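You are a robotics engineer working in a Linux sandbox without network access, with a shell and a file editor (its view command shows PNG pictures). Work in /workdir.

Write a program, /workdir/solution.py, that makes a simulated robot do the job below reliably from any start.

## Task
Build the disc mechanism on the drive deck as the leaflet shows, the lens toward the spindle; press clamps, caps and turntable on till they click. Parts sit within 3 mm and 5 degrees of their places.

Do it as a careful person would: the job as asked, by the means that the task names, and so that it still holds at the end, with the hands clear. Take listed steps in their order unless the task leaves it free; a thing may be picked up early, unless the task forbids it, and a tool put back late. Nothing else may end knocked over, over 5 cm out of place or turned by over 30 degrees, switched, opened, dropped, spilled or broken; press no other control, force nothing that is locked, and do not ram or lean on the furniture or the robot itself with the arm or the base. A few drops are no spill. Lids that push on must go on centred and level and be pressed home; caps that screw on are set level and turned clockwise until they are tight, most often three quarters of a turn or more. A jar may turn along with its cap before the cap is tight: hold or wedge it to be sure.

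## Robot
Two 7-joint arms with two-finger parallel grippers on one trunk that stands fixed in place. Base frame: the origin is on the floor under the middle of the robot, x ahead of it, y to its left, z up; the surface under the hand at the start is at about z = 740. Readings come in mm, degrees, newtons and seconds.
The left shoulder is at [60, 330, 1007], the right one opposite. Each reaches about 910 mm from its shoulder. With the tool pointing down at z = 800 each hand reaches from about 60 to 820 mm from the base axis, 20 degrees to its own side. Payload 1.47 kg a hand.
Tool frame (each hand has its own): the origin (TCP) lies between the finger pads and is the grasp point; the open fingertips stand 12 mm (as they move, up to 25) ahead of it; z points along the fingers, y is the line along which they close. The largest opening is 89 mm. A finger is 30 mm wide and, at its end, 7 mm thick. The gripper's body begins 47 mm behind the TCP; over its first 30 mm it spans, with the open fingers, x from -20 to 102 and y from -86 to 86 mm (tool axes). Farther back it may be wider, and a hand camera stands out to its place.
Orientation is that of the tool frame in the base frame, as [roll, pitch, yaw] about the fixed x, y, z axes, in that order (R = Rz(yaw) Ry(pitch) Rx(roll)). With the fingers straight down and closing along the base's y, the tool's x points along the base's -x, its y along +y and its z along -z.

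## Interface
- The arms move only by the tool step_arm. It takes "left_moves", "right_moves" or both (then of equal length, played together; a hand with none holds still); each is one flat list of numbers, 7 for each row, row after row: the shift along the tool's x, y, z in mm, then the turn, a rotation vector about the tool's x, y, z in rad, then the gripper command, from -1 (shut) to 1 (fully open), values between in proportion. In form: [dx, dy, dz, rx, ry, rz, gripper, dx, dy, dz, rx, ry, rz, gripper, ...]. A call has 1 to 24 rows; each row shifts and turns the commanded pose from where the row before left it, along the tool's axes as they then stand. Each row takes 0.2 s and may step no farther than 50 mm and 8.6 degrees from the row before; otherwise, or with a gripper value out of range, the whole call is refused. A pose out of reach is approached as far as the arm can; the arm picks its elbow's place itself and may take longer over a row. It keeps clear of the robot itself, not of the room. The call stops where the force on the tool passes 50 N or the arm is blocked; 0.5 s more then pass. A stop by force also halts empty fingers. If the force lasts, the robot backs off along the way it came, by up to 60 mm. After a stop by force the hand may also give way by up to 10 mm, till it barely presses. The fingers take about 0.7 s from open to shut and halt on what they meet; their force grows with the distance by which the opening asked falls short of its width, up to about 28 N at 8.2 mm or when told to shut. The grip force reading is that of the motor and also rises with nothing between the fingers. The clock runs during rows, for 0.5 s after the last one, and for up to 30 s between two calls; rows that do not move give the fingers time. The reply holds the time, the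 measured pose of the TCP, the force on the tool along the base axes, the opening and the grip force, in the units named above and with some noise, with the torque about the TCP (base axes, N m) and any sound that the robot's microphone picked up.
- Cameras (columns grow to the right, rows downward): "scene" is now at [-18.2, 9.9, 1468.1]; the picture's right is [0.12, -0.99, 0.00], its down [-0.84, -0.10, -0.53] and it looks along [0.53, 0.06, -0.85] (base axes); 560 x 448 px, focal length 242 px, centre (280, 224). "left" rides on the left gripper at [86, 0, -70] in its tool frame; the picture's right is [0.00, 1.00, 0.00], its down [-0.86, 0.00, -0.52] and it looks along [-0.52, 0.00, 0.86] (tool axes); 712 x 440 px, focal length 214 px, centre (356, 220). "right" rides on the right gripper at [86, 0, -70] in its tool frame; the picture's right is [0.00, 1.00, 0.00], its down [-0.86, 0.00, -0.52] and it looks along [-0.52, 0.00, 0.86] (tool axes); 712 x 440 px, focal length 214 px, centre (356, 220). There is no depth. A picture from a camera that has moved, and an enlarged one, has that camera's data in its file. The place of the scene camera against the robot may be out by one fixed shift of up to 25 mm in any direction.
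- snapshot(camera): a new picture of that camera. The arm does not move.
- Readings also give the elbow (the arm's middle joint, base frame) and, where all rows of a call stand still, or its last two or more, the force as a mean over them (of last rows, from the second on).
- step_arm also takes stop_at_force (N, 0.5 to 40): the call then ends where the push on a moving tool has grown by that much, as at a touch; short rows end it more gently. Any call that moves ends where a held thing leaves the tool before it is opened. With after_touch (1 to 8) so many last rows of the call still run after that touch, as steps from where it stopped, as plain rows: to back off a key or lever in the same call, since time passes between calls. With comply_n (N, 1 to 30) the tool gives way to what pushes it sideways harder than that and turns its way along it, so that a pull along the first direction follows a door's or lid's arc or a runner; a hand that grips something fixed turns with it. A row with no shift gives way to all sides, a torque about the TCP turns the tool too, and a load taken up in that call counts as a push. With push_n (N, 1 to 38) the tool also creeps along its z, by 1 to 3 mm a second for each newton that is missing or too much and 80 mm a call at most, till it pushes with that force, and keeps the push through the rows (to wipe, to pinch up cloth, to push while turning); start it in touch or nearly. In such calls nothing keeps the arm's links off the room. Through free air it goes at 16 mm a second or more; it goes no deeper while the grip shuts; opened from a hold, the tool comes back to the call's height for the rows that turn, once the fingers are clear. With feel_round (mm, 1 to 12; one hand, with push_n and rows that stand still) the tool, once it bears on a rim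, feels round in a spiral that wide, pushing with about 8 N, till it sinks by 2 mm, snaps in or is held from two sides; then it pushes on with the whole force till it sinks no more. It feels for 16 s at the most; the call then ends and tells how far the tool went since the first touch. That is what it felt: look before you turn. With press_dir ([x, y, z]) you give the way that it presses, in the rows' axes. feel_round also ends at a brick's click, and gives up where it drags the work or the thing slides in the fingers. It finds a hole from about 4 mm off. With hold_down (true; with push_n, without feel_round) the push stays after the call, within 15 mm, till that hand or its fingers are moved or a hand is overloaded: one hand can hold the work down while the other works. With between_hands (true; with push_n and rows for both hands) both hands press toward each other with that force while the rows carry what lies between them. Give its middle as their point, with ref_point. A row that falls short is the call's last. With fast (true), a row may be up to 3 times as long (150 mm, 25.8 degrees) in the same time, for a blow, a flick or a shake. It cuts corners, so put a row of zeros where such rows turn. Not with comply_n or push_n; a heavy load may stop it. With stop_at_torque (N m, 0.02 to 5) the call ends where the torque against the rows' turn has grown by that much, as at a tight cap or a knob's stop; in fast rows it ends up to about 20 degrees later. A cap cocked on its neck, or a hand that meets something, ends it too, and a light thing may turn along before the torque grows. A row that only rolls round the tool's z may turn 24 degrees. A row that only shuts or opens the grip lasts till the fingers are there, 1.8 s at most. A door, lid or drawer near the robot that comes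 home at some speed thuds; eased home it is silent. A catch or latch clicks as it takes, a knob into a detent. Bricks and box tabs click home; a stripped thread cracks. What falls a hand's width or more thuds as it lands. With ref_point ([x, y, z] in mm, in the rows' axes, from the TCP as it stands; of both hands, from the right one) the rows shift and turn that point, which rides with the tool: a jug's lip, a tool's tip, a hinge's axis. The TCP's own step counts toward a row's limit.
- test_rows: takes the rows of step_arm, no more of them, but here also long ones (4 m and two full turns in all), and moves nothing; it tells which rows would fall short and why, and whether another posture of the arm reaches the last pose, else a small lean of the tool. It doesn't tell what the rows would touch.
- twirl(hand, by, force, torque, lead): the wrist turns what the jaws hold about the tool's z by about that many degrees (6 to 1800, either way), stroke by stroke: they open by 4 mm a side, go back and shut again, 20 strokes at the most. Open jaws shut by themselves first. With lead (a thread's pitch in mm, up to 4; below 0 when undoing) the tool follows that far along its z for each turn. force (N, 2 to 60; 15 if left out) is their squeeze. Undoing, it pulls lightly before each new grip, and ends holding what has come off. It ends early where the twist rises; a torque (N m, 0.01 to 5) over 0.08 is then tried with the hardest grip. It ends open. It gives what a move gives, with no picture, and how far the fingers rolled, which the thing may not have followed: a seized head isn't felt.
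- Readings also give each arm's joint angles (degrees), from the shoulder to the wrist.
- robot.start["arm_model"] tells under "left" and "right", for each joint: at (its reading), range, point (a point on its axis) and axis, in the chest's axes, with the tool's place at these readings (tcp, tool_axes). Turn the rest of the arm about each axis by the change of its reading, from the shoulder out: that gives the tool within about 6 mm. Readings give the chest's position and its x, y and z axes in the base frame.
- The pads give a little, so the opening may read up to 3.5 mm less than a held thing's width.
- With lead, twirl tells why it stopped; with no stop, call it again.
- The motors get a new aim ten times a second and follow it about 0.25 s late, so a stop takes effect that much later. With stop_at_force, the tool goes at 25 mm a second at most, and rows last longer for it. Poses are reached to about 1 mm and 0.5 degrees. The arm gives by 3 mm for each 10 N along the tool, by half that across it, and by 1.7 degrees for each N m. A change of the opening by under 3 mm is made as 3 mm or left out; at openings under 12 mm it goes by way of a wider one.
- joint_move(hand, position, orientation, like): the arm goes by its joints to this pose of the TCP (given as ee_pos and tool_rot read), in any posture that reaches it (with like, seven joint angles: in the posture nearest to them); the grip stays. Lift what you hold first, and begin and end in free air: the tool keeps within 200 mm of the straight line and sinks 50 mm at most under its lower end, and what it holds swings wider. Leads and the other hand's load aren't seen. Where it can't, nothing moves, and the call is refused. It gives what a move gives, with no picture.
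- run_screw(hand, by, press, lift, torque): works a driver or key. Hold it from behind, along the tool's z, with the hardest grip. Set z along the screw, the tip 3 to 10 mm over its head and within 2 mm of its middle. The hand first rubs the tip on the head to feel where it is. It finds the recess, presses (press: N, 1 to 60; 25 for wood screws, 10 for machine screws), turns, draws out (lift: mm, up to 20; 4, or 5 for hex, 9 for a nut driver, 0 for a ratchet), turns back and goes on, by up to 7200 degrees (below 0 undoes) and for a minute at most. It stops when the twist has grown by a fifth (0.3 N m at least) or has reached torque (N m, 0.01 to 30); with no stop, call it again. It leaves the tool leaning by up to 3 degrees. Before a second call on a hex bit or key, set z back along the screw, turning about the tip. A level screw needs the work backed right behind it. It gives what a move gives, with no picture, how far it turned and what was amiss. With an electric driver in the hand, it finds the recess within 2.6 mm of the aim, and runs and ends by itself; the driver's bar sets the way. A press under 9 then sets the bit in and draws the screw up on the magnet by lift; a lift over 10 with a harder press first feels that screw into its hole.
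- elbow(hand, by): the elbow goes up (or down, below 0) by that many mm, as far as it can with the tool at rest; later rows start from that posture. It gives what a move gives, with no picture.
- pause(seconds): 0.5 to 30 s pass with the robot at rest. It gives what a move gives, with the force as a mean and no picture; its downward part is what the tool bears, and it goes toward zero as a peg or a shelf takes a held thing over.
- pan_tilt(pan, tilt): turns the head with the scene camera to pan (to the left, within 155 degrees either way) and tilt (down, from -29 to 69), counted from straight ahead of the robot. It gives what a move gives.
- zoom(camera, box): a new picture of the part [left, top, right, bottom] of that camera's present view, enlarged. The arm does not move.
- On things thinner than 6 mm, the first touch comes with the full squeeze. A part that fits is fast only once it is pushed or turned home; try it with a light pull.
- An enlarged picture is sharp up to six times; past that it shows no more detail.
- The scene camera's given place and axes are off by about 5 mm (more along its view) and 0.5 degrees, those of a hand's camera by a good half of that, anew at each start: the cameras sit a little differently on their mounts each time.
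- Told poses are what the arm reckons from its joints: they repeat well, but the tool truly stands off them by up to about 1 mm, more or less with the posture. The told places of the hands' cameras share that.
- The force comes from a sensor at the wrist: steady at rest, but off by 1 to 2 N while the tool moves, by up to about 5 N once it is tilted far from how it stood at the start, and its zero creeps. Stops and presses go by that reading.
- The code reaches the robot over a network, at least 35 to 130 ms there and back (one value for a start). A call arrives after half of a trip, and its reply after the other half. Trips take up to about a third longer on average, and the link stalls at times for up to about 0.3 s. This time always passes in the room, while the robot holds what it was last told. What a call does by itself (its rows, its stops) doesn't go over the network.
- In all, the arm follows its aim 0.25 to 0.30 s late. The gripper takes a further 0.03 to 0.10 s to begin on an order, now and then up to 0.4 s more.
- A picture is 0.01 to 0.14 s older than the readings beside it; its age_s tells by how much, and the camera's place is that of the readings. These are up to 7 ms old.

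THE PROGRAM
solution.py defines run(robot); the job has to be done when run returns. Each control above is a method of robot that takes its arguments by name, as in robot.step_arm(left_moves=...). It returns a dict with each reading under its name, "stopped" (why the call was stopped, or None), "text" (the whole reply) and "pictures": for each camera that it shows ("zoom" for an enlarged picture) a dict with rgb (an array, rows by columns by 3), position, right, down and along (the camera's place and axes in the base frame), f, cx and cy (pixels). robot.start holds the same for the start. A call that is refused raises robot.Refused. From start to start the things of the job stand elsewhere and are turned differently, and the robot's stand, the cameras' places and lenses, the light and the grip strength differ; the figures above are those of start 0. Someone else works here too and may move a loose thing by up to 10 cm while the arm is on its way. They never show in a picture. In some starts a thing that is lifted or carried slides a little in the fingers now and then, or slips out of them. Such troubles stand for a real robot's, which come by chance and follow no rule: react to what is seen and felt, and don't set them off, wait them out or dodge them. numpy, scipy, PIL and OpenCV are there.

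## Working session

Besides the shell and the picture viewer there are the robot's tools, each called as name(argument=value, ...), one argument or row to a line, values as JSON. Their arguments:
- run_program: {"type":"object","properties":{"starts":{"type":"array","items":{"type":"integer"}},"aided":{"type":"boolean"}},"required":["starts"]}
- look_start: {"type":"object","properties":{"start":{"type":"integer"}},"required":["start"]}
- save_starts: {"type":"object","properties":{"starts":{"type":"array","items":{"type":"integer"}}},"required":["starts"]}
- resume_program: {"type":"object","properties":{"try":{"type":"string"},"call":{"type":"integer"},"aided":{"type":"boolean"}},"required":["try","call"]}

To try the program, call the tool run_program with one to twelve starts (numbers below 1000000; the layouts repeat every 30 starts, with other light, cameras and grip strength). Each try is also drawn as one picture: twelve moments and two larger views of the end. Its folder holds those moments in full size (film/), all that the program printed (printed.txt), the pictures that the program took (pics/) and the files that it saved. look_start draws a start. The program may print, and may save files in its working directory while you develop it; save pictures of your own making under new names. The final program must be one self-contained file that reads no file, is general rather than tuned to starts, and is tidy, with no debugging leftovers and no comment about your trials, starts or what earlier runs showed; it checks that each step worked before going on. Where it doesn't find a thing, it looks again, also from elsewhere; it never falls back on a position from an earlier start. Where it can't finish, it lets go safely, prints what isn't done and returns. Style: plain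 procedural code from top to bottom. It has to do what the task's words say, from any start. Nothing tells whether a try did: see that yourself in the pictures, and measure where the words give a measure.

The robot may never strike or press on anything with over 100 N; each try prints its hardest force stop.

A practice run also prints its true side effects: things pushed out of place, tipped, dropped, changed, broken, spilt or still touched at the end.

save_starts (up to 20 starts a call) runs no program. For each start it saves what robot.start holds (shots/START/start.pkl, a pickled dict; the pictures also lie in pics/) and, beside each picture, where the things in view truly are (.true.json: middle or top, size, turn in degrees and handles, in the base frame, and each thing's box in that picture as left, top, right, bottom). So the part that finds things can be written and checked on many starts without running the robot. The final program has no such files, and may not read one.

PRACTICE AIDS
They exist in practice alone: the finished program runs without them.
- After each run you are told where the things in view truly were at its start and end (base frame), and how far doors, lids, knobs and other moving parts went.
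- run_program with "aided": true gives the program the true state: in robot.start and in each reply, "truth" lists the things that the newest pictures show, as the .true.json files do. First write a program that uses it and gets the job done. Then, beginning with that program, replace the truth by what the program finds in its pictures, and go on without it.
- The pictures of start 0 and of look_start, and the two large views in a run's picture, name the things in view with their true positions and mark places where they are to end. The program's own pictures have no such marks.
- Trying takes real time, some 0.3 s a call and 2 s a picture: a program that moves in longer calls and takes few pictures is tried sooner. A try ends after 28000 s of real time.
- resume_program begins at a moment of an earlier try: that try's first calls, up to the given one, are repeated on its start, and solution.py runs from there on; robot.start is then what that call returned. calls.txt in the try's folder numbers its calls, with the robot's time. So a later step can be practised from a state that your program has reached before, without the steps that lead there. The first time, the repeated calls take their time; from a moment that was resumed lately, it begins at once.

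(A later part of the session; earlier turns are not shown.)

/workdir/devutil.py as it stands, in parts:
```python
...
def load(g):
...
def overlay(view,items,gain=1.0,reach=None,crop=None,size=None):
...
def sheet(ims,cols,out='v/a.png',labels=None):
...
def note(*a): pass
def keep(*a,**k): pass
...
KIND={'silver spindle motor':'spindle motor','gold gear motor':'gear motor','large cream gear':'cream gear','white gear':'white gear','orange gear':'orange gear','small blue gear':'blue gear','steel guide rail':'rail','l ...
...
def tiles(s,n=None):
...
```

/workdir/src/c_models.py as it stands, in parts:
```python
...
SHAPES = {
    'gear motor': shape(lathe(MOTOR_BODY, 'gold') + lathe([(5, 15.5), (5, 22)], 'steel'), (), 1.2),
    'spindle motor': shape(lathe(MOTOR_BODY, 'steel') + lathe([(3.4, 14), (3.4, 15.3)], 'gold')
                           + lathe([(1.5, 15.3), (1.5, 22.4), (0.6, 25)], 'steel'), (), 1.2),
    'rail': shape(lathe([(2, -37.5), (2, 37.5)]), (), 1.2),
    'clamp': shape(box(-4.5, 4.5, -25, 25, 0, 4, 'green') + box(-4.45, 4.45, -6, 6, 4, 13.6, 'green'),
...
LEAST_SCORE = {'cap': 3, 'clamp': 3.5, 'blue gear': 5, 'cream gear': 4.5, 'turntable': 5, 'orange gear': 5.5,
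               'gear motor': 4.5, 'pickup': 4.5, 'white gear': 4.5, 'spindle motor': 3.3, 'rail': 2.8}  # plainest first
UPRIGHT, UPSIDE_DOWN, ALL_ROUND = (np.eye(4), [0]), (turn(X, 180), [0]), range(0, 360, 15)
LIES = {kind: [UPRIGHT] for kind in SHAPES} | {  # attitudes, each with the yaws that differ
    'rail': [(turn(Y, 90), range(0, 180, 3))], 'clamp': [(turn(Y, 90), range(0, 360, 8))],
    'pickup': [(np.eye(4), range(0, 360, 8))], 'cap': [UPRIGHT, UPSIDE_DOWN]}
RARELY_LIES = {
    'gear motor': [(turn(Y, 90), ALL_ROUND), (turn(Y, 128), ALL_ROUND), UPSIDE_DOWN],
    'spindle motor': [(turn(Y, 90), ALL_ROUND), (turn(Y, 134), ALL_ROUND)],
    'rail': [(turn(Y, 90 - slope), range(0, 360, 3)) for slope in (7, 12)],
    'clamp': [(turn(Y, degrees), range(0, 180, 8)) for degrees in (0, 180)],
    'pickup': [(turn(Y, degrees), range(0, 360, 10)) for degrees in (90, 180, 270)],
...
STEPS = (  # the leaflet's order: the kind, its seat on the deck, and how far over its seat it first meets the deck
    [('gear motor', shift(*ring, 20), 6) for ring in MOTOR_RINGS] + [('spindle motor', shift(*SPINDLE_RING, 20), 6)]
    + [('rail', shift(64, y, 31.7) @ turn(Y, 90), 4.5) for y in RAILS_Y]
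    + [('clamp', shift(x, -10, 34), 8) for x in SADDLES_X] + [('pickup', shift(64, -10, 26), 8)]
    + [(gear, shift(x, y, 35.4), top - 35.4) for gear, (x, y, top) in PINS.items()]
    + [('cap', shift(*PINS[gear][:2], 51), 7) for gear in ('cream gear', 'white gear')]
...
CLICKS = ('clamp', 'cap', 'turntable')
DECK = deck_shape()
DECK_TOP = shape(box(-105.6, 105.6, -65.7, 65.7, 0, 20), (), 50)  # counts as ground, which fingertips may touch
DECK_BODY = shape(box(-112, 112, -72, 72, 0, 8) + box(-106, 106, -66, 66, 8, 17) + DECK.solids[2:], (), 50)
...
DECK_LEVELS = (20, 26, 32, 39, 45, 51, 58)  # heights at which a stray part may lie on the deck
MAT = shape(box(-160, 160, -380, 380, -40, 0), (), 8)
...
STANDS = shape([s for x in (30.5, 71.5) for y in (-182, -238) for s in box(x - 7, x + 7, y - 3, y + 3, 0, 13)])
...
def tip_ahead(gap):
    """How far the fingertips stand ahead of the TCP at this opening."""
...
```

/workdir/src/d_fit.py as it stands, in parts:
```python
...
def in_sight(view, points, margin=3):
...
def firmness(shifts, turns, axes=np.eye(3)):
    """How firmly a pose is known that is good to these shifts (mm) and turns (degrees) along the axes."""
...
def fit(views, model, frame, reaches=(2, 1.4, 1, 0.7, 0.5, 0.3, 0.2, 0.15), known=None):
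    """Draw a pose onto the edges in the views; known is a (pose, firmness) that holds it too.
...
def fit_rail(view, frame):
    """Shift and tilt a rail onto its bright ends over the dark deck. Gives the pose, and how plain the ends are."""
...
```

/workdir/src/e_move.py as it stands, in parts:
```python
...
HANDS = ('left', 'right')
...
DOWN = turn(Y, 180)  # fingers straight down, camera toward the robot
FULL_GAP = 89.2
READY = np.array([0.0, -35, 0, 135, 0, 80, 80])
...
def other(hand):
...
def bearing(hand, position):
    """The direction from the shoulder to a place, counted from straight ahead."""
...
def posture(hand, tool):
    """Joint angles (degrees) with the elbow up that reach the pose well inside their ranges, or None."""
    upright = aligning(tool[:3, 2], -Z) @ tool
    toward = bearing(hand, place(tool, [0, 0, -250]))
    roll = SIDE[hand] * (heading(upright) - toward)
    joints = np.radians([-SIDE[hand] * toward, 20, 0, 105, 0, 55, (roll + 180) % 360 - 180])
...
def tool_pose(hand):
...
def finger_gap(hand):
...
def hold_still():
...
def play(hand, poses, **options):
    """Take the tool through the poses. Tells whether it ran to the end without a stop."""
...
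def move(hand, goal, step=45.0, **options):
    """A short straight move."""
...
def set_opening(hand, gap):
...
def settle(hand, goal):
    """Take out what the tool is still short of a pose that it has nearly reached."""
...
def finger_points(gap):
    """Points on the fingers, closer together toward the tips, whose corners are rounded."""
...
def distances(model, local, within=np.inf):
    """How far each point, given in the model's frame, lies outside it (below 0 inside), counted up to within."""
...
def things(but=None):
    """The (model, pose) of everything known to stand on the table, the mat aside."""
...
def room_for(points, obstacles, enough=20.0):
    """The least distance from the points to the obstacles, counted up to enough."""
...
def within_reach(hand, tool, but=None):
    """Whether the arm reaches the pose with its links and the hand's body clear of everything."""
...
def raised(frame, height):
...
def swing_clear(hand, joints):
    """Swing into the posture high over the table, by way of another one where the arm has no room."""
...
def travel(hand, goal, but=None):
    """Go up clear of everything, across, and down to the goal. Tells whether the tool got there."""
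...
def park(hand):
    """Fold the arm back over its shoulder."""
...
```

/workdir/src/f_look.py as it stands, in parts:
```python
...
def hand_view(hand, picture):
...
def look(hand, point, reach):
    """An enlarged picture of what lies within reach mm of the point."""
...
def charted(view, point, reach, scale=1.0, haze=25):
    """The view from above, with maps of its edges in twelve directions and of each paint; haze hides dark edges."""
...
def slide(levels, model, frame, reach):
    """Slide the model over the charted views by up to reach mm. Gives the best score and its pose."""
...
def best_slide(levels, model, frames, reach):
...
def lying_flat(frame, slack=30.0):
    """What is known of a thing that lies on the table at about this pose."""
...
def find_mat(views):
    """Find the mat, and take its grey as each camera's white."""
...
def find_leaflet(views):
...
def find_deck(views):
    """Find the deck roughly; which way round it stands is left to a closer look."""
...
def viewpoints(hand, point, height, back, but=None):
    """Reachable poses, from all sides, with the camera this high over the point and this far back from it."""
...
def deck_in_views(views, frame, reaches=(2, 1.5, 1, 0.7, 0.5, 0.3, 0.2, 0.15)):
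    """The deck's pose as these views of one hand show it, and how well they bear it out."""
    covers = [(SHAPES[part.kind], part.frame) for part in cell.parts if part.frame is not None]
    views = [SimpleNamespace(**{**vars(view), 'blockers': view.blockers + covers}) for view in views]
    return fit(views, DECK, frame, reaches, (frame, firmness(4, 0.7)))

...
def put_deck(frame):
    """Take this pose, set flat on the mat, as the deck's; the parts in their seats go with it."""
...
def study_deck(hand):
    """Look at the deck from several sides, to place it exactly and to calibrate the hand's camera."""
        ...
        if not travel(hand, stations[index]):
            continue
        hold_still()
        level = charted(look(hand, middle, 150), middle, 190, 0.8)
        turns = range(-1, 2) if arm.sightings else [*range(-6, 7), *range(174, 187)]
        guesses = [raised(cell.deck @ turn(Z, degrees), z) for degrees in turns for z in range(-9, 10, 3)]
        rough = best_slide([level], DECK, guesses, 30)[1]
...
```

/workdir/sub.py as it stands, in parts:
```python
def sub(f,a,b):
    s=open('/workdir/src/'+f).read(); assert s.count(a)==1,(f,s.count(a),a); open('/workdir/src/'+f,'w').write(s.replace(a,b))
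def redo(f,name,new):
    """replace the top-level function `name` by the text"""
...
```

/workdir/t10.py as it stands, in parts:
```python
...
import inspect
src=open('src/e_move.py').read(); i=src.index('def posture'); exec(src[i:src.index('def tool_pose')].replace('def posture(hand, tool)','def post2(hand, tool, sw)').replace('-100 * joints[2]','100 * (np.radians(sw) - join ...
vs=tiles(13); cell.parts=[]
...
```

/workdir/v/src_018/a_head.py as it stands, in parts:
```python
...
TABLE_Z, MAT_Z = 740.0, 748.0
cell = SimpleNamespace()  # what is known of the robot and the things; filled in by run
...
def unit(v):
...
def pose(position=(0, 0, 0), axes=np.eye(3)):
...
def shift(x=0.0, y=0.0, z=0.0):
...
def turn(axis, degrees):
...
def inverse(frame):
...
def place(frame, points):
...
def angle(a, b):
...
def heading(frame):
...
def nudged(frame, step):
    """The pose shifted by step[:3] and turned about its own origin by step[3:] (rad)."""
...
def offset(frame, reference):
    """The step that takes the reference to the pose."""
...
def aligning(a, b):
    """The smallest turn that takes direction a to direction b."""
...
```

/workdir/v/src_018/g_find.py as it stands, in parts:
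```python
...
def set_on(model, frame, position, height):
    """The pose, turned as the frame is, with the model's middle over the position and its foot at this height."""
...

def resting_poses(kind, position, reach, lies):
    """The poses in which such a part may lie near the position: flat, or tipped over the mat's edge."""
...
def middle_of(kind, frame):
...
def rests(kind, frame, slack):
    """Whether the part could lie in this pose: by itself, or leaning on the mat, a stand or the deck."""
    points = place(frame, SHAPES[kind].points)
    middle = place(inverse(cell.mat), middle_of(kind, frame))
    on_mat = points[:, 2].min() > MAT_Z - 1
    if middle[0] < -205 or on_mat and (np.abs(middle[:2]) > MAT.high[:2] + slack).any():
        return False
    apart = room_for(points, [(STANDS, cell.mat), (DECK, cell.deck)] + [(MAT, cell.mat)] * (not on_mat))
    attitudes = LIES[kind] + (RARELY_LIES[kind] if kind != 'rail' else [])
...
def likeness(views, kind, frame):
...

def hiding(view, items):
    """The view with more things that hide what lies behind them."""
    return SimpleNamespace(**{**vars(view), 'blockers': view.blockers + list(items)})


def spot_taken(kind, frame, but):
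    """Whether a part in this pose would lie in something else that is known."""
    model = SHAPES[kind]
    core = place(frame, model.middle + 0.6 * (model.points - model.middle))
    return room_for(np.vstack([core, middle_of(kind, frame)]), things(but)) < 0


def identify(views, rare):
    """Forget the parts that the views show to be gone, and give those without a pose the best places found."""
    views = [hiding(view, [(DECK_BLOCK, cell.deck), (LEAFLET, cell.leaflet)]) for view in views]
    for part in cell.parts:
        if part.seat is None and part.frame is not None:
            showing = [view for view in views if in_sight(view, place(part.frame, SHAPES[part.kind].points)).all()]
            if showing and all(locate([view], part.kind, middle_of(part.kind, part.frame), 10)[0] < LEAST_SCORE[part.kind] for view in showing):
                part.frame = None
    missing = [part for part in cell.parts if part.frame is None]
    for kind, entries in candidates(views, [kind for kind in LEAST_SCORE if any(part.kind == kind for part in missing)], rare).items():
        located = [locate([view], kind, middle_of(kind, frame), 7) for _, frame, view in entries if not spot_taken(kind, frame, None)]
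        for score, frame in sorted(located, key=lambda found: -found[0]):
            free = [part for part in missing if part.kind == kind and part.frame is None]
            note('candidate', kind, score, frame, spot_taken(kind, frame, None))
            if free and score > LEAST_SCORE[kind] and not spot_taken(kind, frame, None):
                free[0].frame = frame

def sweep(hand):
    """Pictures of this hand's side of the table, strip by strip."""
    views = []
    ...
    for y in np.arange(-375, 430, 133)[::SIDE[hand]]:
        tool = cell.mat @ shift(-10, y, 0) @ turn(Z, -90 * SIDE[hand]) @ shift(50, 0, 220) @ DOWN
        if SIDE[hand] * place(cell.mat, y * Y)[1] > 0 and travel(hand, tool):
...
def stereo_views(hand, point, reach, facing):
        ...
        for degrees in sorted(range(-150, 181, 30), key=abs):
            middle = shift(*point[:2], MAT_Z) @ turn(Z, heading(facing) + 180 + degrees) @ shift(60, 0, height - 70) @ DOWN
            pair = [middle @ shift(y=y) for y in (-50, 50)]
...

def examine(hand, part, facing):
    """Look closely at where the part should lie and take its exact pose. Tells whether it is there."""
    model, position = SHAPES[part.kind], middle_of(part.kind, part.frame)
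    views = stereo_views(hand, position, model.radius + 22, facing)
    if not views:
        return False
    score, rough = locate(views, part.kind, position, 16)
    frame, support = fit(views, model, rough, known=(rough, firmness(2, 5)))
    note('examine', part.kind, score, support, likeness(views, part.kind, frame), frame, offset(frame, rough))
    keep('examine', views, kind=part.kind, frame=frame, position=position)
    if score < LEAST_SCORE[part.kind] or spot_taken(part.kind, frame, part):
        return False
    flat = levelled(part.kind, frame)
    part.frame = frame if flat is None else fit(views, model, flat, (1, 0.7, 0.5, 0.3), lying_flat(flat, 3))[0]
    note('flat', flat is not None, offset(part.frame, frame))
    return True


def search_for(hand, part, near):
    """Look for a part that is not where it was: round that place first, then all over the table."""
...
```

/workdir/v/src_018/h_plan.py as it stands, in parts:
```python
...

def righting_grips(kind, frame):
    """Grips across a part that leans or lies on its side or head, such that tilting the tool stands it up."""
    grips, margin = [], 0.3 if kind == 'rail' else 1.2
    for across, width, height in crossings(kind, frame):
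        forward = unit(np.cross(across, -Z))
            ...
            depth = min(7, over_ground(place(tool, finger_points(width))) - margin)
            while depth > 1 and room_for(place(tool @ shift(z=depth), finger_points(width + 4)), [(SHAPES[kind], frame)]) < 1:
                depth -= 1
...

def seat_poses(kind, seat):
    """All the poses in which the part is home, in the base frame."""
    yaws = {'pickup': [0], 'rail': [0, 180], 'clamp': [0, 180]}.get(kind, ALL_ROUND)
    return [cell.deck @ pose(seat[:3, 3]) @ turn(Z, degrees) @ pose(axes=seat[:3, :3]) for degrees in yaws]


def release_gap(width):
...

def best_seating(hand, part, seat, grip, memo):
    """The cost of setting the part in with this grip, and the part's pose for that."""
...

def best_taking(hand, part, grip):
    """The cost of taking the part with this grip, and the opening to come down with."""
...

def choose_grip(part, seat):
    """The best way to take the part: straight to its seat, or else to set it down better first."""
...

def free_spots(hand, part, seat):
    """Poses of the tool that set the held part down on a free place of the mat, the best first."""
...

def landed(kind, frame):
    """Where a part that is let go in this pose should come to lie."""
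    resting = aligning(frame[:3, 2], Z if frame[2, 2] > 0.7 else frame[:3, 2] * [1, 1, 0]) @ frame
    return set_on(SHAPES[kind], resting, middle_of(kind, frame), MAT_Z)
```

```bash
cd /workdir && grep -E "deck (left|right)" runs/017_start3/log.txt | cut -c1-110; cat > /tmp/e2.py <<'E'
import sys; sys.path.insert(0,'/workdir')
from sub import *
redo('g_find.py','resting_poses','''
def on_deck(position):
    local = place(inverse(cell.deck), position)
    return local[2] > 19 and (np.abs(local[:2]) < DECK.high[:2]).all()


def grounds_near(kind, position, reach):
    """The slopes and heights at which such a part may lie near the position: flat, or tipped over the mat's edge."""
    if on_deck(position):
        return [(np.eye(4), MAT_Z + level) for level in DECK_LEVELS]
    radius, local = SHAPES[kind].radius, place(inverse(cell.mat), position)
    beyond = np.abs(local[:2]) - MAT.high[:2]
    grounds = [(np.eye(4), height) for height, there in ((MAT_Z, beyond.max() < reach), (TABLE_Z, beyond.max() > -reach)) if there]
    for axis in (0, 1):
        if abs(beyond[axis] - radius / 2) < reach + radius and kind != 'rail':
            hinge = np.cross(Z, np.sign(local[axis]) * cell.mat[:3, axis])
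            grounds += [(turn(hinge, degrees), TABLE_Z) for degrees in (12, 22, 33)]
    return grounds


def resting_poses(kind, position, reach, lies):
    return [set_on(SHAPES[kind], slope @ turn(Z, degrees) @ attitude, position, height)
            for slope, height in grounds_near(kind, position, reach) for attitude, yaws in lies for degrees in yaws]
''')
sub('g_find.py','''    points = place(frame, SHAPES[kind].points)
    middle = place(inverse(cell.mat), middle_of(kind, frame))
''','''    points = place(frame, SHAPES[kind].points)
    if on_deck(middle_of(kind, frame)):
        seated = [(SHAPES[part.kind], part.frame) for part in cell.parts if part.seat is not None]
        return abs(room_for(points, [(DECK_TOP, cell.deck), (DECK_BODY, cell.deck)] + seated)) < slack + 1
    middle = place(inverse(cell.mat), middle_of(kind, frame))
''')
sub('g_find.py','''    apart = room_for(points, [(STANDS, cell.mat), (DECK, cell.deck)] + [(MAT, cell.mat)] * (not on_mat))''',
'''    apart = room_for(points, [(STANDS, cell.mat), (DECK_BODY, cell.deck)] + [(MAT, cell.mat)] * (not on_mat))''')
sub('g_find.py',"if middle[0] < -205 or on_mat","if middle[0] < -205 or points[:, 2].min() < TABLE_Z - slack or on_mat")
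redo('g_find.py','locate','''
def hiding(view, items):
    """The view with more things that hide what lies behind them."""
    return SimpleNamespace(**{**vars(view), 'blockers': view.blockers + list(items)})


def locate(views, kind, position, reach, tumbles=0):
    """The score and best pose of such a part within reach of the position, with so many leaning poses tried too."""
    model = SHAPES[kind]
    twins = [(model, part.frame) for part in cell.parts if part.kind == kind and part.seat is not None]
    levels = [charted(hiding(view, twins), position, 2 * model.radius + reach + 5 + 20 * on_deck(position), 1.2,
                      130 if on_deck(position) else 25) for view in views]
    found = []
    for lies, doubt in ((LIES, 0), (RARELY_LIES, 0.1 if kind == 'rail' or on_deck(position) else 1)):
        slid = sorted((slide(levels, model, frame, reach) for frame in resting_poses(kind, position, reach, lies[kind])),
                      key=lambda entry: -entry[0])
        found += [(score - doubt - 2 * (not rests(kind, frame, 2.5)), score, frame) for score, frame in slid[:40]]
    found.sort(key=lambda entry: -entry[0])
    chance = np.random.default_rng(0)
    for trial, size in enumerate(np.geomspace(1, 0.1, tumbles)):
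        index = trial % 6
        step = size * chance.normal(size=6) * [0, 0, 5, 0.4, 0.4, 0.15]
        score, frame = slide(levels, model, nudged(found[index][2] @ pose(model.middle), step) @ pose(-model.middle), 6)
        if score - 0.3 > found[index][0] and rests(kind, frame, 2.5):
            found[index] = (score - 0.3, score, frame)
    return max(found, key=lambda entry: entry[0])[1:]
''')
s=open('/workdir/src/g_find.py').read(); i=s.rindex('def hiding('); j=s.index('\n\n\n',i)+3; open('/workdir/src/g_find.py','w').write(s[:i]+s[j:])
sub('g_find.py',"    return room_for(np.vstack([core, middle_of(kind, frame)]), things(but)) < 0",
"    return room_for(np.vstack([core, middle_of(kind, frame)]), things(but)) < -3.5 * on_deck(middle_of(kind, frame))")
sub('g_find.py','''        if part.seat is None and part.frame is not None:
            showing''','''        if part.frame is not None and not on_deck(middle_of(part.kind, part.frame)):
            showing''')
sub('g_find.py','''        located = [locate([view], kind, middle_of(kind, frame), 7) for _, frame, view in entries if not spot_taken(kind, frame, None)]
        for score, frame in sorted(located, key=lambda found: -found[0]):
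''','''        located = [locate([view], kind, middle_of(kind, frame), 7) for _, frame, view in entries if not spot_taken(kind, frame, None)]
        for score, frame in sorted(located, key=lambda found: mistrust(kind, found[1]) - found[0]):
''')
sub('g_find.py',"if free and score > LEAST_SCORE[kind] and","if free and score - mistrust(kind, frame) > LEAST_SCORE[kind] and")
sub('g_find.py','''def identify(views, rare):''','''def mistrust(kind, frame):
    """What is taken off the score at a place where closer looks have not found such a part."""
    return 0.8 * sum(np.linalg.norm((middle_of(kind, frame) - blank)[:2]) < 20 for blank in cell.blanks[kind])


def identify(views, rare):''')
sub('g_find.py','''            middle = shift(*point[:2], MAT_Z) @ turn''','''            middle = shift(*point[:2], MAT_Z + 35 * on_deck(point)) @ turn''')
sub('g_find.py','''                    continue
                hold_still()
                first = look(hand, point, reach)
                move(hand, pair[1])
''','''                    continue
                hold_still()
                first = look(hand, point, reach)
                move(hand, pair[1], 34)
''')
redo('g_find.py','examine','''
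def examine(hand, part, facing):
    """Look closely at where the part should lie and take its exact pose. Tells whether it is there."""
    kind, model, position = part.kind, SHAPES[part.kind], middle_of(part.kind, part.frame)
    views = stereo_views(hand, position, model.radius + 22, facing) or stereo_views(other(hand), position, model.radius + 22, facing)
    keep('examine', views, kind=kind, position=position)
    for tumbles in (1200,) if on_deck(position) else (0, 1200):
        if views:
            score, rough = locate(views, kind, position, 16, tumbles)
            frame, support = fit(views, model, rough, known=(rough, firmness(2, 5)))
            note('examine', kind, score, support, likeness(views, kind, frame), frame, offset(frame, rough), tumbles)
            if score > LEAST_SCORE[kind] and support > (0.25 if tumbles else 0.4) and not spot_taken(kind, frame, part):
                flat = levelled(kind, frame)
                part.frame = frame if flat is None else fit(views, model, flat, (1, 0.7, 0.5, 0.3), lying_flat(flat, 3))[0]
                return True
    cell.blanks[kind].append(position)
    return False
''')
redo('g_find.py','search_for','''
def search_views(part, views):
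    keep('search', views)
    for rare in (False, True):
        if views and part.frame is None:
            identify(views, rare)


def views_round(hand, position):
    """Pictures from high up of all that lies round a place."""
    arm = cell.arms[hand]
    set_opening(hand, FULL_GAP)
    stations = viewpoints(hand, np.r_[position[:2], MAT_Z], 290, 0) or viewpoints(hand, np.r_[position[:2], MAT_Z], 260, 100)
    if not stations or not travel(hand, min(stations, key=lambda tool: angle(tool[:3, 0], arm.aim[:3, 0]))):
        return []
    hold_still()
    return [look(hand, position + side * arm.aim[:3, 0], 100) for side in (-60, 60)]


def search_deck(hand, part):
    """Look for a part that may have fallen on the deck."""
    found = []
    for x in (-58, 58):
        middle = place(cell.deck, [x, 0, 30])
        views = stereo_views(hand, middle, 85, cell.arms[hand].aim) or stereo_views(other(hand), middle, 85, DOWN)
        keep('searchdeck', views, kind=part.kind, x=x)
        if views:
            found += [locate(views, part.kind, place(cell.deck, [x + dx, y, 30]), 36) for dx in (-28, 28) for y in (-48, 0, 48)]
    for score, frame in sorted(found, key=lambda entry: mistrust(part.kind, entry[1]) - entry[0])[:1]:
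        note('tumbled', score, frame)
        if score - mistrust(part.kind, frame) > 0.7 * LEAST_SCORE[part.kind]:
            part.frame = frame


def search_for(hand, part, near):
    """Look for a part that is not where it was: round that place first, then on the deck and all over the table."""
    part.frame = None
    if near is not None:
        search_views(part, views_round(hand, near))
    if part.frame is None and part.lifted:
        search_deck(hand, part)
    for side in (hand, other(hand)):
        if part.frame is None:
            search_views(part, sweep(side, 0 if near is not None else 60))
    note('searched', part.kind, part.frame)
''')
sub('g_find.py','''def sweep(hand):
    """Pictures of this hand's side of the table, strip by strip."""''','''def sweep(hand, higher=0):
    """Pictures of this hand's side of the table, strip by strip."""''')
sub('g_find.py',"shift(50, 0, 220) @ DOWN","shift(50 - higher, 0, 220 + higher / 2) @ DOWN")
sub('f_look.py','''    views = [SimpleNamespace(**{**vars(view), 'blockers': view.blockers + covers}) for view in views]
    return fit(views, DECK''','''    return fit([hiding(view, covers) for view in views], DECK''')
# ---- planning
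redo('h_plan.py','best_seating','''
def best_seating(hand, part, seat, grip):
    """The cost of setting the part in with this grip, and the part's pose on the deck for that."""
    found = []
    for home in seat_poses(part.kind, seat):
        key = (hand, *(home @ grip.tool)[:3].round(2).ravel())
        if key not in cell.seatings:
            tool = cell.deck @ home @ grip.tool
            room = finger_room(tool, (grip.width, release_gap(grip.width)), part)[0]
            cell.seatings[key] = 6 / room + strain(hand, tool, part) if room > 0.4 else np.inf
        found.append((cell.seatings[key], home))
    return min(found, key=lambda entry: entry[0])
''')
redo('h_plan.py','seat_poses','''
def seat_poses(kind, seat):
    """All the poses in which the part is home, in the deck's frame."""
    yaws = {'pickup': [0], 'rail': [0, 180], 'clamp': [0, 180]}.get(kind, ALL_ROUND)
    return [pose(seat[:3, 3]) @ turn(Z, degrees) @ pose(axes=seat[:3, :3]) for degrees in yaws]
''')
redo('h_plan.py','best_taking','''
def best_taking(hand, part, tool, width):
    """The cost of taking the part with the tool in this pose, and the opening to come down with."""
    found = []
    for spare in (12, 8, 5):
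        opening = min(max(width + spare, 12.5), FULL_GAP)
        room, height = finger_room(tool, (width, opening), part)
        if room > 0.8 and height > (-0.9 if part.kind == 'rail' else 0.3):
            found.append((8 / room + (16 / spare if width > 4 else spare / 4), opening))
    if not found:
        return np.inf, None
    return min(found)[0] + strain(hand, tool, part), min(found)[1]
''')
redo('h_plan.py','choose_grip','''
def choose_grip(part, frame, seat):
    """The best way to take the part from this pose: straight to its seat, or else to set it down better first."""
    upright = [grip for grip in upright_grips(part.kind) if (frame @ grip.tool)[2, 2] < -0.7]
    best = SimpleNamespace(cost=np.inf)
    for direct in (True, False) if seat is not None else (False,):
        detour = 0 if direct else 12
        grips = upright + ([] if direct or best.cost < detour else righting_grips(part, frame))
        for grip, hand in product(sorted(grips, key=lambda grip: grip.cost), HANDS):
            tool = frame @ grip.tool
            cost = detour + grip.cost + cell.arms[hand].parked + past_trouble(part, hand, tool)
            if cost + 3.5 > best.cost or np.linalg.norm(from_shoulder(hand, tool[:3, 3])[:2]) > 820:
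                continue
            seating, home = best_seating(hand, part, seat, grip) if direct else (1, None)
            taking, opening = best_taking(hand, part, tool, grip.width) if cost + seating + 2.5 < best.cost else (np.inf, None)
            if cost + seating + taking < best.cost:
                best = SimpleNamespace(cost=cost + seating + taking, hand=hand, tool=grip.tool, width=grip.width,
                                       opening=opening, home=home)
    return best if best.cost < np.inf else None
''')
sub('h_plan.py','''def righting_grips(kind, frame):''','''def righting_grips(part, frame):''')
sub('h_plan.py','''    grips, margin = [], 0.3 if kind == 'rail' else 1.2
''','''    kind, grips, margin = part.kind, [], 0.3 if part.kind == 'rail' else 1.2
    obstacles = [(SHAPES[kind], frame)] + things(part)
''')
sub('h_plan.py',"finger_points(width + 4)), [(SHAPES[kind], frame)]) < 1:","finger_points(width + 5)), obstacles, 2) < 1:")
redo('e_move.py','bearing','''
def from_shoulder(hand, position):
    return position - place(cell.arms[hand].chest, cell.arms[hand].points[0])
''')
sub('e_move.py',"    toward = bearing(hand, place(tool, [0, 0, -250]))\n","    toward = np.degrees(np.arctan2(*from_shoulder(hand, place(tool, [0, 0, -250]))[1::-1]))\n")
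redo('h_plan.py','free_spots','''
def free_spots(hand, part, held, width):
    """Poses of the tool, each with its strain, that set the part down on free places of the mat, near and roomy ones first."""
    over_spot, tried = setting_down(part.kind, held, width)[0], []
    spots = place(cell.mat, np.mgrid[-130:131:10, -350:351:10, 0:1].reshape(3, -1).T)
    room = np.min([distances(model, place(inverse(frame), spots + 5 * Z)) for model, frame in things(part)], axis=0)
    for index in np.argsort(np.linalg.norm(spots - part.frame[:3, 3], axis=1) - 10 * np.minimum(room, 60)):
        if room[index] > SHAPES[part.kind].radius + 6 and all(np.linalg.norm(spots[index] - spot) > 35 for spot in tried):
            tried.append(spots[index])
            tools = [pose(spots[index]) @ turn(Z, degrees) @ over_spot for degrees in ALL_ROUND]
            rated = [(strain(hand, tool, part), tool) for tool in tools if finger_room(tool, (width, drop_gap(width)), part)[0] > 4]
            rated = sorted((entry for entry in rated if entry[0] < np.inf), key=lambda entry: entry[0])
            while rated:
                yield rated[0]
                rated = [entry for entry in rated if angle(entry[1][:3, 1], rated[0][1][:3, 1]) > 80]


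def best_spots(hand, part, held, width, seat):
    """Poses of the tool that set the part down such that it is well taken again, the best first."""
    found, onward = [], {}
    for cost, tool in free_spots(hand, part, held, width):
        frame = landed(part.kind, tool @ held)
        key = tuple(frame[:3, 0 if part.kind in ('clamp', 'pickup') else 2:].round(1).ravel())
        if key not in onward:
            onward[key] = choose_grip(part, frame, seat)
        if onward[key]:
            found.append((cost + onward[key].cost, tool))
        if len(found) > 2 and min(entry[0] for entry in found) < 12 + len(onward):
            break
    return [tool for _, tool in sorted(found, key=lambda entry: entry[0])]
''')
sub('h_plan.py','''def best_seating(''','''def drop_gap(width):
    return min(width + 12, FULL_GAP)


def best_seating(''')
redo('h_plan.py','landed','''
def landed(kind, frame):
    """Where a part that is let go in this pose should come to lie."""
    axis = frame[:3, 2]
    resting = aligning(axis, axis * (Z if abs(axis[2]) > 0.7 else 1 - Z)) @ frame
    if kind == 'rail':
        resting = aligning(resting[:3, 0], -Z) @ resting
    return set_on(SHAPES[kind], resting, middle_of(kind, frame), MAT_Z)
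''')
E
python3 /tmp/e2.py
cat > src/i_handle.py <<'E'
# ---------------------------------------------------------------- handling the parts

GIVE = 0.3  # mm by which the arm gives for each newton along the tool


def still_held(hand):
    arm = cell.arms[hand]
    return max(arm.width - 4.5, 0.7) < finger_gap(hand) < arm.width + 3


def upward_force(hand):
    return cell.reading[hand + '_force'][2]


def push(hand, force, **options):
    """Push straight down with this force, and ease off again."""
    arm = cell.arms[hand]
    play(hand, [arm.aim] * 5, push_n=force, press_dir=(-arm.aim[2, :3]).tolist(), **options)
    note('pressed', force, tool_pose(hand)[2, 3], cell.reading[hand + '_force'], cell.clicked)
    reached = tool_pose(hand)
    arm.aim = raised(reached, -GIVE * upward_force(hand))
    move(hand, reached)


def let_go(hand, gap, back):
    """Open the fingers and draw them away along this direction."""
    arm = cell.arms[hand]
    set_opening(hand, gap)
    arm.holds = None
    move(hand, pose(32 * back) @ arm.aim, 10)
    arm.aim = tool_pose(hand)


def take(part, plan):
    """Come down on the part, grip it and lift it. Tells whether it is in the fingers."""
    hand, arm, model = plan.hand, cell.arms[plan.hand], SHAPES[part.kind]
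    set_opening(hand, plan.opening)
    if not travel(hand, part.frame @ plan.tool @ shift(z=-30)):
        note('no way to the part')
        return False
    hold_still()
    view = look(hand, middle_of(part.kind, part.frame), model.radius + 8)
    frame, support = fit([view], model, part.frame, (1.4, 1, 0.7, 0.5, 0.3), (part.frame, firmness((1.5, 1.5, 0.05), 0.3)))
    note('last look', support, offset(frame, part.frame))
    keep('last', [view], kind=part.kind, frame=frame)
    if support < 0.3 - 0.04 * len(part.failed):
        return False
    part.frame = pose(frame[:3, 3], part.frame[:3, :3])
    goal = part.frame @ plan.tool
    settle(hand, goal @ shift(z=-20))
    unloaded = upward_force(hand)
    move(hand, arm.aim @ shift(z=20), 5, stop_at_force=6)
    note('down', offset(tool_pose(hand), goal), cell.reading[hand + '_force'])
    if place(inverse(tool_pose(hand)), goal[:3, 3])[2] > 1.8:
        move(hand, arm.aim @ shift(z=-30))
        return False
    for _ in range(8 * (plan.width == 4)):  # a rail is caught only with the fingertips on the ground
        if upward_force(hand) - unloaded < 5:
            move(hand, arm.aim @ shift(z=0.8))
    arm.grip = pose(place(inverse(tool_pose(hand)), goal[:3, 3]) * [1, 0, 1]) @ inverse(plan.tool)
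    arm.holds, arm.width, arm.taken_at = part, plan.width, goal
    set_opening(hand, 0)
    note('gripped', finger_gap(hand), cell.reading[hand + '_finger_force'], cell.reading[hand + '_force'])
    if still_held(hand) and move(hand, raised(arm.aim, 26), 7) and still_held(hand):
        return True
    let_go(hand, plan.opening, -goal[:3, 2])
    return False


def set_down(hand, part, tools):
    """Set the held part down from the first of these tool poses that works, or else where it was taken."""
    arm = cell.arms[hand]
    for tool in tools[:4] + [arm.taken_at]:
        note('set down', tool, posture(hand, tool))
        if travel(hand, raised(tool, 15)):
            move(hand, raised(tool, -3), 3, stop_at_force=3)
            note('touch', offset(tool_pose(hand), tool), cell.reading[hand + '_force'])
        if not still_held(hand) or np.linalg.norm(offset(tool_pose(hand), tool)[:3]) < 8:
            break
    else:
        move(hand, raised(arm.aim, TABLE_Z - arm.aim[2, 3]), 5, stop_at_force=3)
    move(hand, raised(arm.aim, 0.7))
    part.frame = landed(part.kind, tool_pose(hand) @ arm.grip)
    let_go(hand, drop_gap(arm.width), Z)


def sight_in_hand(hand, part):
    """Measure how the part sits in the fingers, where it may have slid. Tells whether it was made out."""
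    arm, model, tool = cell.arms[hand], SHAPES[part.kind], tool_pose(hand)
    view = look(hand, middle_of(part.kind, tool @ arm.grip), model.radius + 12)
    pad = shift(z=tip_ahead(arm.width) - 4)
    found = [fit_rail(view, tool @ arm.grip)] if part.kind == 'rail' else []
    for x, z, pitch in SLIDES * (part.kind != 'rail'):
        guess = tool @ shift(x, 0, z) @ pad @ turn(Y, pitch) @ inverse(pad) @ arm.grip
        frame, support = fit([view], model, guess, known=(guess, firmness((2, 0.5, 0.5), (0.1, 2, 0.1), tool[:3, :3])))
        found.append((frame, support - 0.08 * bool(found)))
    frame, support = max(found, key=lambda entry: entry[1])
    note('in hand', [found[0][1], support], offset(inverse(tool) @ frame, arm.grip))
    keep('held', [view], kind=part.kind, frame=frame)
    if support > 0.3:
        arm.grip = inverse(tool) @ frame
    part.frame = tool @ arm.grip
    return support > 0.3


def sight_deck(hand, point):
    """Look at the deck, closest round the point, and follow its drift. Gives the views and its pose in them, or None."""
    middle = place(cell.deck, 20 * Z)
    views = [look(hand, point, 55), look(hand, middle, 125)]
    deck, support = deck_in_views(views, cell.deck)
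    if support < 0.55:
        guesses = [cell.deck @ turn(Z, degrees) for degrees in range(-5, 6)]
        rough = best_slide([charted(views[1], middle, 190, 0.8)], DECK, guesses, 20)[1]
        deck, support = max((deck, support), deck_in_views(views, rough), key=lambda entry: entry[1])
    note('deck', support, offset(deck, cell.deck))
    keep('deck', views, deck=deck)
    cell.deck_seen = support > 0.45
    if cell.deck_seen:
        put_deck(deck)
    return views, deck if cell.deck_seen else None


def line_up(hand, part, home, entry):
    """Bring the held part just over its place on the deck. Gives the tool's pose with the part home, or None."""
    arm = cell.arms[hand]
    hold_still()
    if not still_held(hand) or not sight_in_hand(hand, part):
        return None
    deck = sight_deck(hand, place(cell.deck, home[:3, 3]))[1]
    if deck is None:
        return None
    held = home @ inverse(arm.grip)
    if angle(held[:3, 2], -Z) > 15 or finger_room(cell.deck @ held, (arm.width,), part)[0] < -0.7:
        return None
    return deck @ held if settle(hand, raised(deck @ held, entry + 2.5)) else None


def lower(hand, goal, slack):
    """Lower the held part onto its seat, feeling round where it stands on a rim. Tells whether it is down."""
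    arm = cell.arms[hand]

    def height():
        return tool_pose(hand)[2, 3] - goal[2, 3]

    move(hand, raised(arm.aim, -height() - 2), 3, stop_at_force=6)
    note('lowered', offset(tool_pose(hand), goal), cell.reading[hand + '_force'])
    if height() > slack and still_held(hand):
        push(hand, 12, feel_round=4)
        note('felt', offset(tool_pose(hand), goal))
    return height() < slack + 0.8 and np.linalg.norm(offset(tool_pose(hand), goal)[:2]) < 4.5


def sits(hand, part, home):
    """Look whether the part sits in its place on the deck, and not on top of it."""
    hold_still()
    views, deck = sight_deck(hand, place(cell.deck, home[:3, 3]))
    if deck is None:
        return False
    if part.kind == 'rail':
        found = [fit_rail(views[0], deck @ home)]
    else:
        guesses = [raised(deck @ home, height) for height in (0, 3, 6)]
        found = [fit(views, SHAPES[part.kind], guess, (1.4, 1, 0.7, 0.5, 0.3), (guess, firmness(0.5, 1))) for guess in guesses]
    frame, support = found[0]
    error = offset(frame, deck @ home)
    note('sits', [entry[1] for entry in found], error)
    keep('placed', views[:1], kind=part.kind, frame=frame)
    higher = any(rival > support + 0.05 and np.linalg.norm(offset(pose_found, frame)[:3]) > 2 for pose_found, rival in found)
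    return support > 0.35 and not higher and np.linalg.norm(error[:3]) < 2.3 and np.linalg.norm(error[3:]) < np.radians(3)


def press_on_top(hand, part):
    """Press the part home with the tips of the shut fingers, harder and harder till it clicks."""
    top = place(part.frame, SHAPES[part.kind].high * Z)
    tools = [pose(top + tip_ahead(0) * Z) @ turn(Z, heading(cell.arms[hand].aim) + 180 + degrees) @ DOWN
             for degrees in sorted(range(-150, 181, 30), key=abs)]
    for hand, tool in product((hand, other(hand)), tools):
        if strain(hand, tool, part) < np.inf and finger_room(tool, (0,), part)[0] > 1 and travel(hand, raised(tool, 10)):
            set_opening(hand, 0)
            settle(hand, raised(tool, 8))
            move(hand, raised(cell.arms[hand].aim, -10), 3, stop_at_force=5)
            for force in (27, 38):
                if not cell.clicked:
                    push(hand, force)
            let_go(hand, 0, Z)
            return


def set_in(hand, part, home, entry):
    """Carry the held part to its place, lower it, press it if it clicks, and let go. Tells whether it sits."""
    arm = cell.arms[hand]
    if not travel(hand, raised(cell.deck @ home, entry + 10) @ inverse(arm.grip)):
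        note('no way to the seat')
        return False
    for _ in range(2):
        goal = line_up(hand, part, home, entry)
        if goal is None:
            return False
        if lower(hand, goal, 2.2 if part.kind in CLICKS else 0.9) or cell.clicked:
            break
        move(hand, raised(arm.aim, goal[2, 3] + entry + 10 - arm.aim[2, 3]), 5)
    else:
        return False
    if part.kind in CLICKS and still_held(hand) and not cell.clicked:
        push(hand, 18)
    in_place = still_held(hand)
    let_go(hand, release_gap(arm.width), Z)
    part.frame = cell.deck @ home
    if part.kind not in CLICKS:
        return sits(hand, part, home)
    if in_place and not cell.clicked:
        press_on_top(hand, part)
    return cell.clicked


def carry(part, plan, seat, entry):
    """Take the part by this plan, to its seat or to a better place. Tells whether it sits."""
    hand, arm, tried = plan.hand, cell.arms[plan.hand], (plan.hand, part.frame @ plan.tool)
    note('plan', hand, plan.cost, plan.opening, plan.home is not None, part.frame @ plan.tool)
    spots = best_spots(hand, part, inverse(plan.tool), plan.width, seat) if plan.home is None else None
    part.lifted = True
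    if spots == [] or not take(part, plan):
        part.failed.append(tried)
        return False
    if plan.home is not None:
        if set_in(hand, part, plan.home, entry):
            part.seat = plan.home
            return True
        part.failed.append(tried)
    if arm.holds and still_held(hand):
        set_down(hand, part, spots or best_spots(hand, part, arm.grip, arm.width, seat))
    elif arm.holds:
        note('LOST', tool_pose(hand))
        part.frame, arm.holds = landed(part.kind, tool_pose(hand) @ arm.grip), None
    if on_deck(middle_of(part.kind, part.frame) + 25 * Z) and not on_deck(middle_of(part.kind, part.frame)):
        part.frame = raised(part.frame, 25)
    return False


def found_home(part, seat):
    """The seat's pose in which the part was last seen to lie, pressed home or not; None if it lies elsewhere."""
    local = inverse(cell.deck) @ part.frame
    for home in seat_poses(part.kind, seat):
        turned = max(angle(local[:3, axis], home[:3, axis]) for axis in ((1, 2) if part.kind in ('clamp', 'pickup') else (2,)))
        away = offset(local, home)
        if np.linalg.norm(away[:2]) < 2 and (away[2] < 4 and turned < 9 if part.kind in CLICKS else away[2] < 1.5 and turned < 3):
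            return home
    return None


def make_room(hand, part):
    """Take the nearest loose part away from one that the fingers cannot get at."""
    def apart(neighbour):
        return room_for(place(part.frame, SHAPES[part.kind].points), [(SHAPES[neighbour.kind], neighbour.frame)], 60)

    loose = [neighbour for neighbour in cell.parts if neighbour is not part and neighbour.seat is None and neighbour.frame is not None]
    for neighbour in sorted(loose, key=apart)[:1]:
        if apart(neighbour) < 45 and examine(hand, neighbour, cell.arms[hand].aim):
            plan = choose_grip(neighbour, neighbour.frame, None)
            if plan:
                carry(neighbour, plan, None, 0)


def next_part(kind):
    """The loose part of this kind to go for: one that lies on the deck, or else one that has given little trouble."""
    def rank(part):
        return (1, 0) if part.frame is None else (-int(on_deck(middle_of(kind, part.frame))), len(part.failed) // 4)
    return min((part for part in cell.parts if part.kind == kind and part.seat is None), key=rank)


def assemble(kind, seat, entry):
    """Find a part of this kind and put it in its seat, trying anew after a mishap. Tells whether it sits."""
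    cell.clicked, cell.seatings = False, {}
    for attempt in range(16):
        if not cell.deck_seen and not get_bearings():
            return False
        part = next_part(kind)
        if part.frame is None:
            search_for(HANDS[0], part, None)
        if part.frame is None:
            return False
        position, plan = middle_of(kind, part.frame), choose_grip(part, part.frame, seat)
        hand, facing = (plan.hand, part.frame @ plan.tool) if plan else (HANDS[int(position[1] < 0)], DOWN)
        if attempt % 4 == 3:
            identify(views_round(hand, position), True)
        if part.frame is None or not examine(hand, part, facing):
            search_for(hand, part, position)
            continue
        home = found_home(part, seat)
        if home is not None and kind in CLICKS and not cell.clicked:
            press_on_top(hand, part)
        if home is not None and (cell.clicked or kind not in CLICKS):
            part.seat = home
            return True
        plan = choose_grip(part, part.frame, seat)
        if plan is None:
            note('no plan')
            make_room(hand, part)
        elif carry(part, plan, seat, entry):
            return True
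    return False


E
cat > src/z_run.py <<'E'
# ---------------------------------------------------------------- the job

def begin(robot):
    cell.robot, cell.reading, cell.clicked = robot, robot.start, False
    cell.mat, cell.deck, cell.leaflet, cell.deck_seen = None, None, None, False
    cell.arms, cell.seatings, cell.blanks = {}, {}, {kind: [] for kind in SHAPES}
    cell.parts = [SimpleNamespace(kind=kind, frame=None, seat=None, lifted=False, failed=[]) for kind, _, _ in STEPS]
    chest = pose(robot.start['chest position'], np.array(robot.start['chest axes']).T)
    for hand in HANDS:
        model = robot.start['arm_model'][hand]
        cell.arms[hand] = SimpleNamespace(
            chest=chest, joints=np.radians(model['at']), points=np.array(model['point']), axes=unit(np.array(model['axis'])),
            tool=pose(model['tcp'], np.array(model['tool_axes']).T), aim=tool_pose(hand), opening=FULL_GAP, parked=False,
            mount=np.eye(4), sightings=[], white=np.ones(3), holds=None, grip=None, width=0, taken_at=None)


def both_views():
    hold_still()
    return [hand_view(hand, cell.robot.snapshot(camera=hand)['pictures'][hand]) for hand in HANDS]


def get_bearings():
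    """Find mat, leaflet and deck, looking again from further out till each hand has made out the deck."""
    views = both_views()
    if cell.mat is None:
        find_mat(views)
    for outward in (0, 12, -12):
        for hand in HANDS[::-1]:
            move(hand, raised(cell.arms[hand].aim, max(0, 900 - cell.arms[hand].aim[2, 3])))
            swing_clear(hand, READY + outward * np.array([0, 1, 0, -1, 0, 0, 1]))
            cell.arms[hand].parked = False
        views += both_views()
        keep('overview', views)
        if find_mat(views):
            find_leaflet(views)
            find_deck(views)
            cell.deck_seen = any([study_deck(hand) for hand in HANDS])
        if cell.deck_seen:
            break
    return cell.deck_seen


def build(steps):
    """Do the steps in their order. Gives those that are left undone."""
    for index, (kind, seat, entry) in enumerate(steps):
        keep('step', [])
        done = assemble(kind, seat, entry)
        note('STEP', kind, done)
        if not done:
            return steps[index:]
    return []


def run(robot):
    begin(robot)
    undone = STEPS
    if get_bearings():
        identify([view for hand in HANDS[::-1] for view in sweep(hand)], False)
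        undone = build(STEPS)
    for hand in HANDS:
        park(hand)
    print('Not fitted: ' + ', '.join(kind for kind, _, _ in undone) if undone else 'The mechanism is built.')
E
python3 - <<'E'
import sys; sys.path.insert(0,'/workdir')
from sub import *
sub('i_handle.py',"along the tool\n\n\n","""along the tool
SLIDES = [(0, 0, 0), (0, 4, 0), (0, 8, 0), (0, -4, 0), (4, 0, 0), (-4, 0, 0), (8, 0, 0), (-8, 0, 0),
          (0, 0, 12), (0, 0, -12), (0, 0, 25), (0, 0, -25)]  # how a part may have moved in the fingers: x, z and pitch


""")
E
cat > t4.py <<'E'
from devutil import *
import devutil
for s in map(int,sys.argv[1:]):
    vs=tiles(s); cell.blanks={k:[] for k in SHAPES}
    f='v/parts%d.pkl'%s
    if os.path.exists(f): cell.parts=pickle.load(open(f,'rb'))
    else:
        cell.parts=[SimpleNamespace(kind=kind, frame=None, seat=None, failed=[]) for kind, _, _ in STEPS]
        identify(vs,False); pickle.dump(cell.parts,open(f,'wb'))
    T=true_things(s)
    bad=[p.kind for p in cell.parts if p.frame is None or min(np.linalg.norm(middle_of(p.kind,p.frame)-t['centre']) for t in T if KIND.get(t['name'])==p.kind)>9]
    out=[]; t0=time.time()
    for part,(k,seat,e) in zip(cell.parts,STEPS):
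        cell.seatings={}; o=k[:4]
        for _ in range(4):
            p=choose_grip(part,part.frame,seat)
            if p is None: o+=' NONE'; break
            o+=' %s%.0f'%(p.hand[0],p.cost)
            for h in HANDS: cell.arms[h].parked=h!=p.hand
            if p.home is not None: break
            t1=time.time(); sp=best_spots(p.hand,part,inverse(p.tool),p.width,seat)
            o+='(t%.0f d%.1f %.0fs)'%(*setting_down(k,inverse(p.tool),p.width)[1:],time.time()-t1)
            if not sp: o+='NOSPOT'; break
            part.frame=landed(k,sp[0]@inverse(p.tool))
        part.frame=cell.deck@seat; part.seat=seat
        if '(' in o or 'NONE' in o or p.cost>12: out.append(o)
    print(s,bad,'%.0fs'%(time.time()-t0),'; '.join(out),flush=True)
E
rm -f v/parts*.pkl; export OMP_NUM_THREADS=1 OPENBLAS_NUM_THREADS=1; (python3 t4.py 2 7 8 10 11 > o1.txt 2>&1 &  python3 t4.py 13 15 16 17 18 > o2.txt 2>&1; wait); cat o1.txt o2.txt
```

```text
20/c11/k1 deck left 0.81 [0.62 0.81 0.36 | 0.05 0.22 -0.86] [0.62 -0.38 0.36 | 0.05 0.22 0.14]
25/c16/k1 deck left 0.82 [-1.97 0.52 0.03 | -0.13 0.23 -0.00] [0.41 0.52 0.03 | -0.13 0.23 -0.00]
29/c21/k1 deck left 0.78 [-0.52 0.23 0.18 | -0.00 0.15 -0.04] [-0.52 0.23 0.18 | -0.00 0.15 -0.04]
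33/c26/k1 deck left 0.77 [0.08 0.03 0.23 | 0.03 -0.03 0.04] [0.08 0.03 0.23 | 0.03 -0.03 0.04]
58/c53/k6 deck right 0.70 [-0.78 0.49 1.95 | 0.16 -0.28 0.07] [0.39 0.49 -1.05 | 0.16 -0.28 0.07]
63/c58/k6 deck right 0.72 [2.52 3.34 0.41 | 0.16 0.01 0.05] [0.14 -0.23 0.41 | 0.16 0.01 0.05]
67/c63/k6 deck right 0.70 [0.03 -0.42 0.15 | -0.02 -0.15 0.03] [0.03 -0.42 0.15 | -0.02 -0.15 0.03]
72/c68/k6 deck right 0.72 [0.06 -0.18 -0.22 | 0.01 -0.19 -0.03] [0.06 -0.18 -0.22 | 0.01 -0.19 -0.03]
2 [] 12s clam r29(t60 d0.2 2s) r24(t30 d0.0 0s) r5; clam r23(t30 d0.0 0s) r5
7 [] 10s clam r23(t30 d0.0 0s) r5; clam r24(t30 d0.0 0s) r5
8 [] 17s clam r24(t30 d0.0 0s) r5; clam r24(t30 d0.0 0s) r5; cap r43(t120 d0.0 3s) r23(t30 d0.0 2s) r4
10 [] 11s rail r20(t0 d0.0 0s) r4; clam r37(t90 d0.0 2s) r24(t30 d0.0 1s) r5; clam NONE
11 [] 27s gear r16(t0 d0.0 4s) r16(t0 d0.0 3s) r16(t0 d0.0 3s) r16(t0 d0.0 3s); clam r23(t30 d0.0 0s) r6; clam r24(t30 d0.0 0s) r6
13 [] 16s clam r46(t15 d16.8 2s) r5; clam r30(t62 d0.0 3s) r23(t30 d0.0 0s) r5
15 [] 12s clam r23(t30 d0.0 0s) r5; clam r24(t30 d0.0 0s) r6; pick r16(t0 d0.0 0s) r4
16 [] 13s clam r23(t30 d0.0 1s) r5; clam r23(t30 d0.0 0s) r6
17 [] 8s clam r23(t30 d0.0 0s) r5; clam r23(t30 d0.0 0s) r5
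18 [] 24s gear r21(t15 d0.0 2s) r7; clam r23(t30 d0.0 0s) r5; clam r23(t30 d0.0 0s) r6; cap l19(t0 d0.0 6s) l11
```

```bash
cd /workdir && export OMP_NUM_THREADS=1 OPENBLAS_NUM_THREADS=1; cat > t18.py <<'E'
from devutil import *
np.set_printoptions(precision=1,suppress=True)
vs=tiles(11); cell.parts=pickle.load(open('v/parts11.pkl','rb')); cell.seatings={}
part=cell.parts[0]; k,seat,e=STEPS[0]
print((cell.deck@seat)[:3,3],[np.linalg.norm(from_shoulder(h,(cell.deck@seat)[:3,3])[:2]) for h in HANDS], place(inverse(cell.mat),(cell.deck@seat)[:3,3]))
g=upright_grips(k)[0]
for h in HANDS:
    for home in seat_poses(k,seat)[::3]:
        t=cell.deck@home@g.tool; print(h,np.round(finger_room(t,(24,29),part)[0],1),posture(h,t),within_reach(h,t,part),within_reach(h,raised(t,55),part))
vs=tiles(10); cell.parts=pickle.load(open('v/parts10.pkl','rb'))
ims=[]
for part in cell.parts[5:7]:
    print((inverse(cell.mat)@part.frame)[:3],[np.linalg.norm(from_shoulder(h,part.frame[:3,3])[:2]) for h in HANDS], len(righting_grips(part,part.frame)))
    v=max(vs,key=lambda v:in_sight(v,place(part.frame,SHAPES['clamp'].points)).mean()-.002*np.linalg.norm(v.camera[:3,3]-part.frame[:3,3]))
    ims.append(overlay(v,[(SHAPES['clamp'],part.frame)],crop=3.5,size=400))
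sheet(ims,2)
E
python3 t18.py
```

```text
[524.4 -16.3 768. ] [np.float64(579.3041582935614), np.float64(560.4381679646785)] [-64.7  52.4  20. ]
left 1.6 None False False
left 1.2 [  36.7   32.4    0.   101.    -0.    46.6 -123.5] True True
left -2.9 [ 36.7  32.4   0.  101.   -0.   46.6 -78.5] True True
left -3.7 [ 36.7  32.4   0.  101.   -0.   46.6 -33.5] True True
left 1.6 [ 36.7  32.4   0.  101.   -0.   46.6  11.5] True True
left 1.2 [ 36.7  32.4   0.  101.   -0.   46.6  56.5] True True
left -2.9 [ 36.7  32.4   0.  101.   -0.   46.6 101.5] True True
left -3.7 [ 36.7  32.4   0.  101.   -0.   46.6 146.5] True True
right 1.6 [  34.    29.3   -0.   106.2    0.    44.5 -120.7] True True
right 1.2 None False False
right -2.9 [ 34.   29.2  -0.  106.2   0.   44.5 149.3] True True
right -3.7 [ 34.   29.2  -0.  106.2   0.   44.5 104.3] True True
right 1.6 [ 34.   29.2  -0.  106.2   0.   44.5  59.3] True True
right 1.2 [ 34.   29.3  -0.  106.2   0.   44.5  14.3] True True
right -2.9 [ 34.   29.3  -0.  106.2   0.   44.5 -30.7] True True
right -3.7 [ 34.   29.3  -0.  106.2   0.   44.5 -75.7] True True
[[   0.4   -0.4    0.9 -169.4]
 [   0.     0.9    0.4  -64.8]
 [  -0.9   -0.1    0.3   -0.3]] [np.float64(477.02092807712336), np.float64(348.5010072269597)] 10
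[[  -0.    -0.1   -1.  -163.5]
 [   0.    -1.     0.1 -217.7]
 [  -1.    -0.     0.    -3.5]] [np.float64(608.5815967172259), np.float64(250.87169079542633)] 0
```

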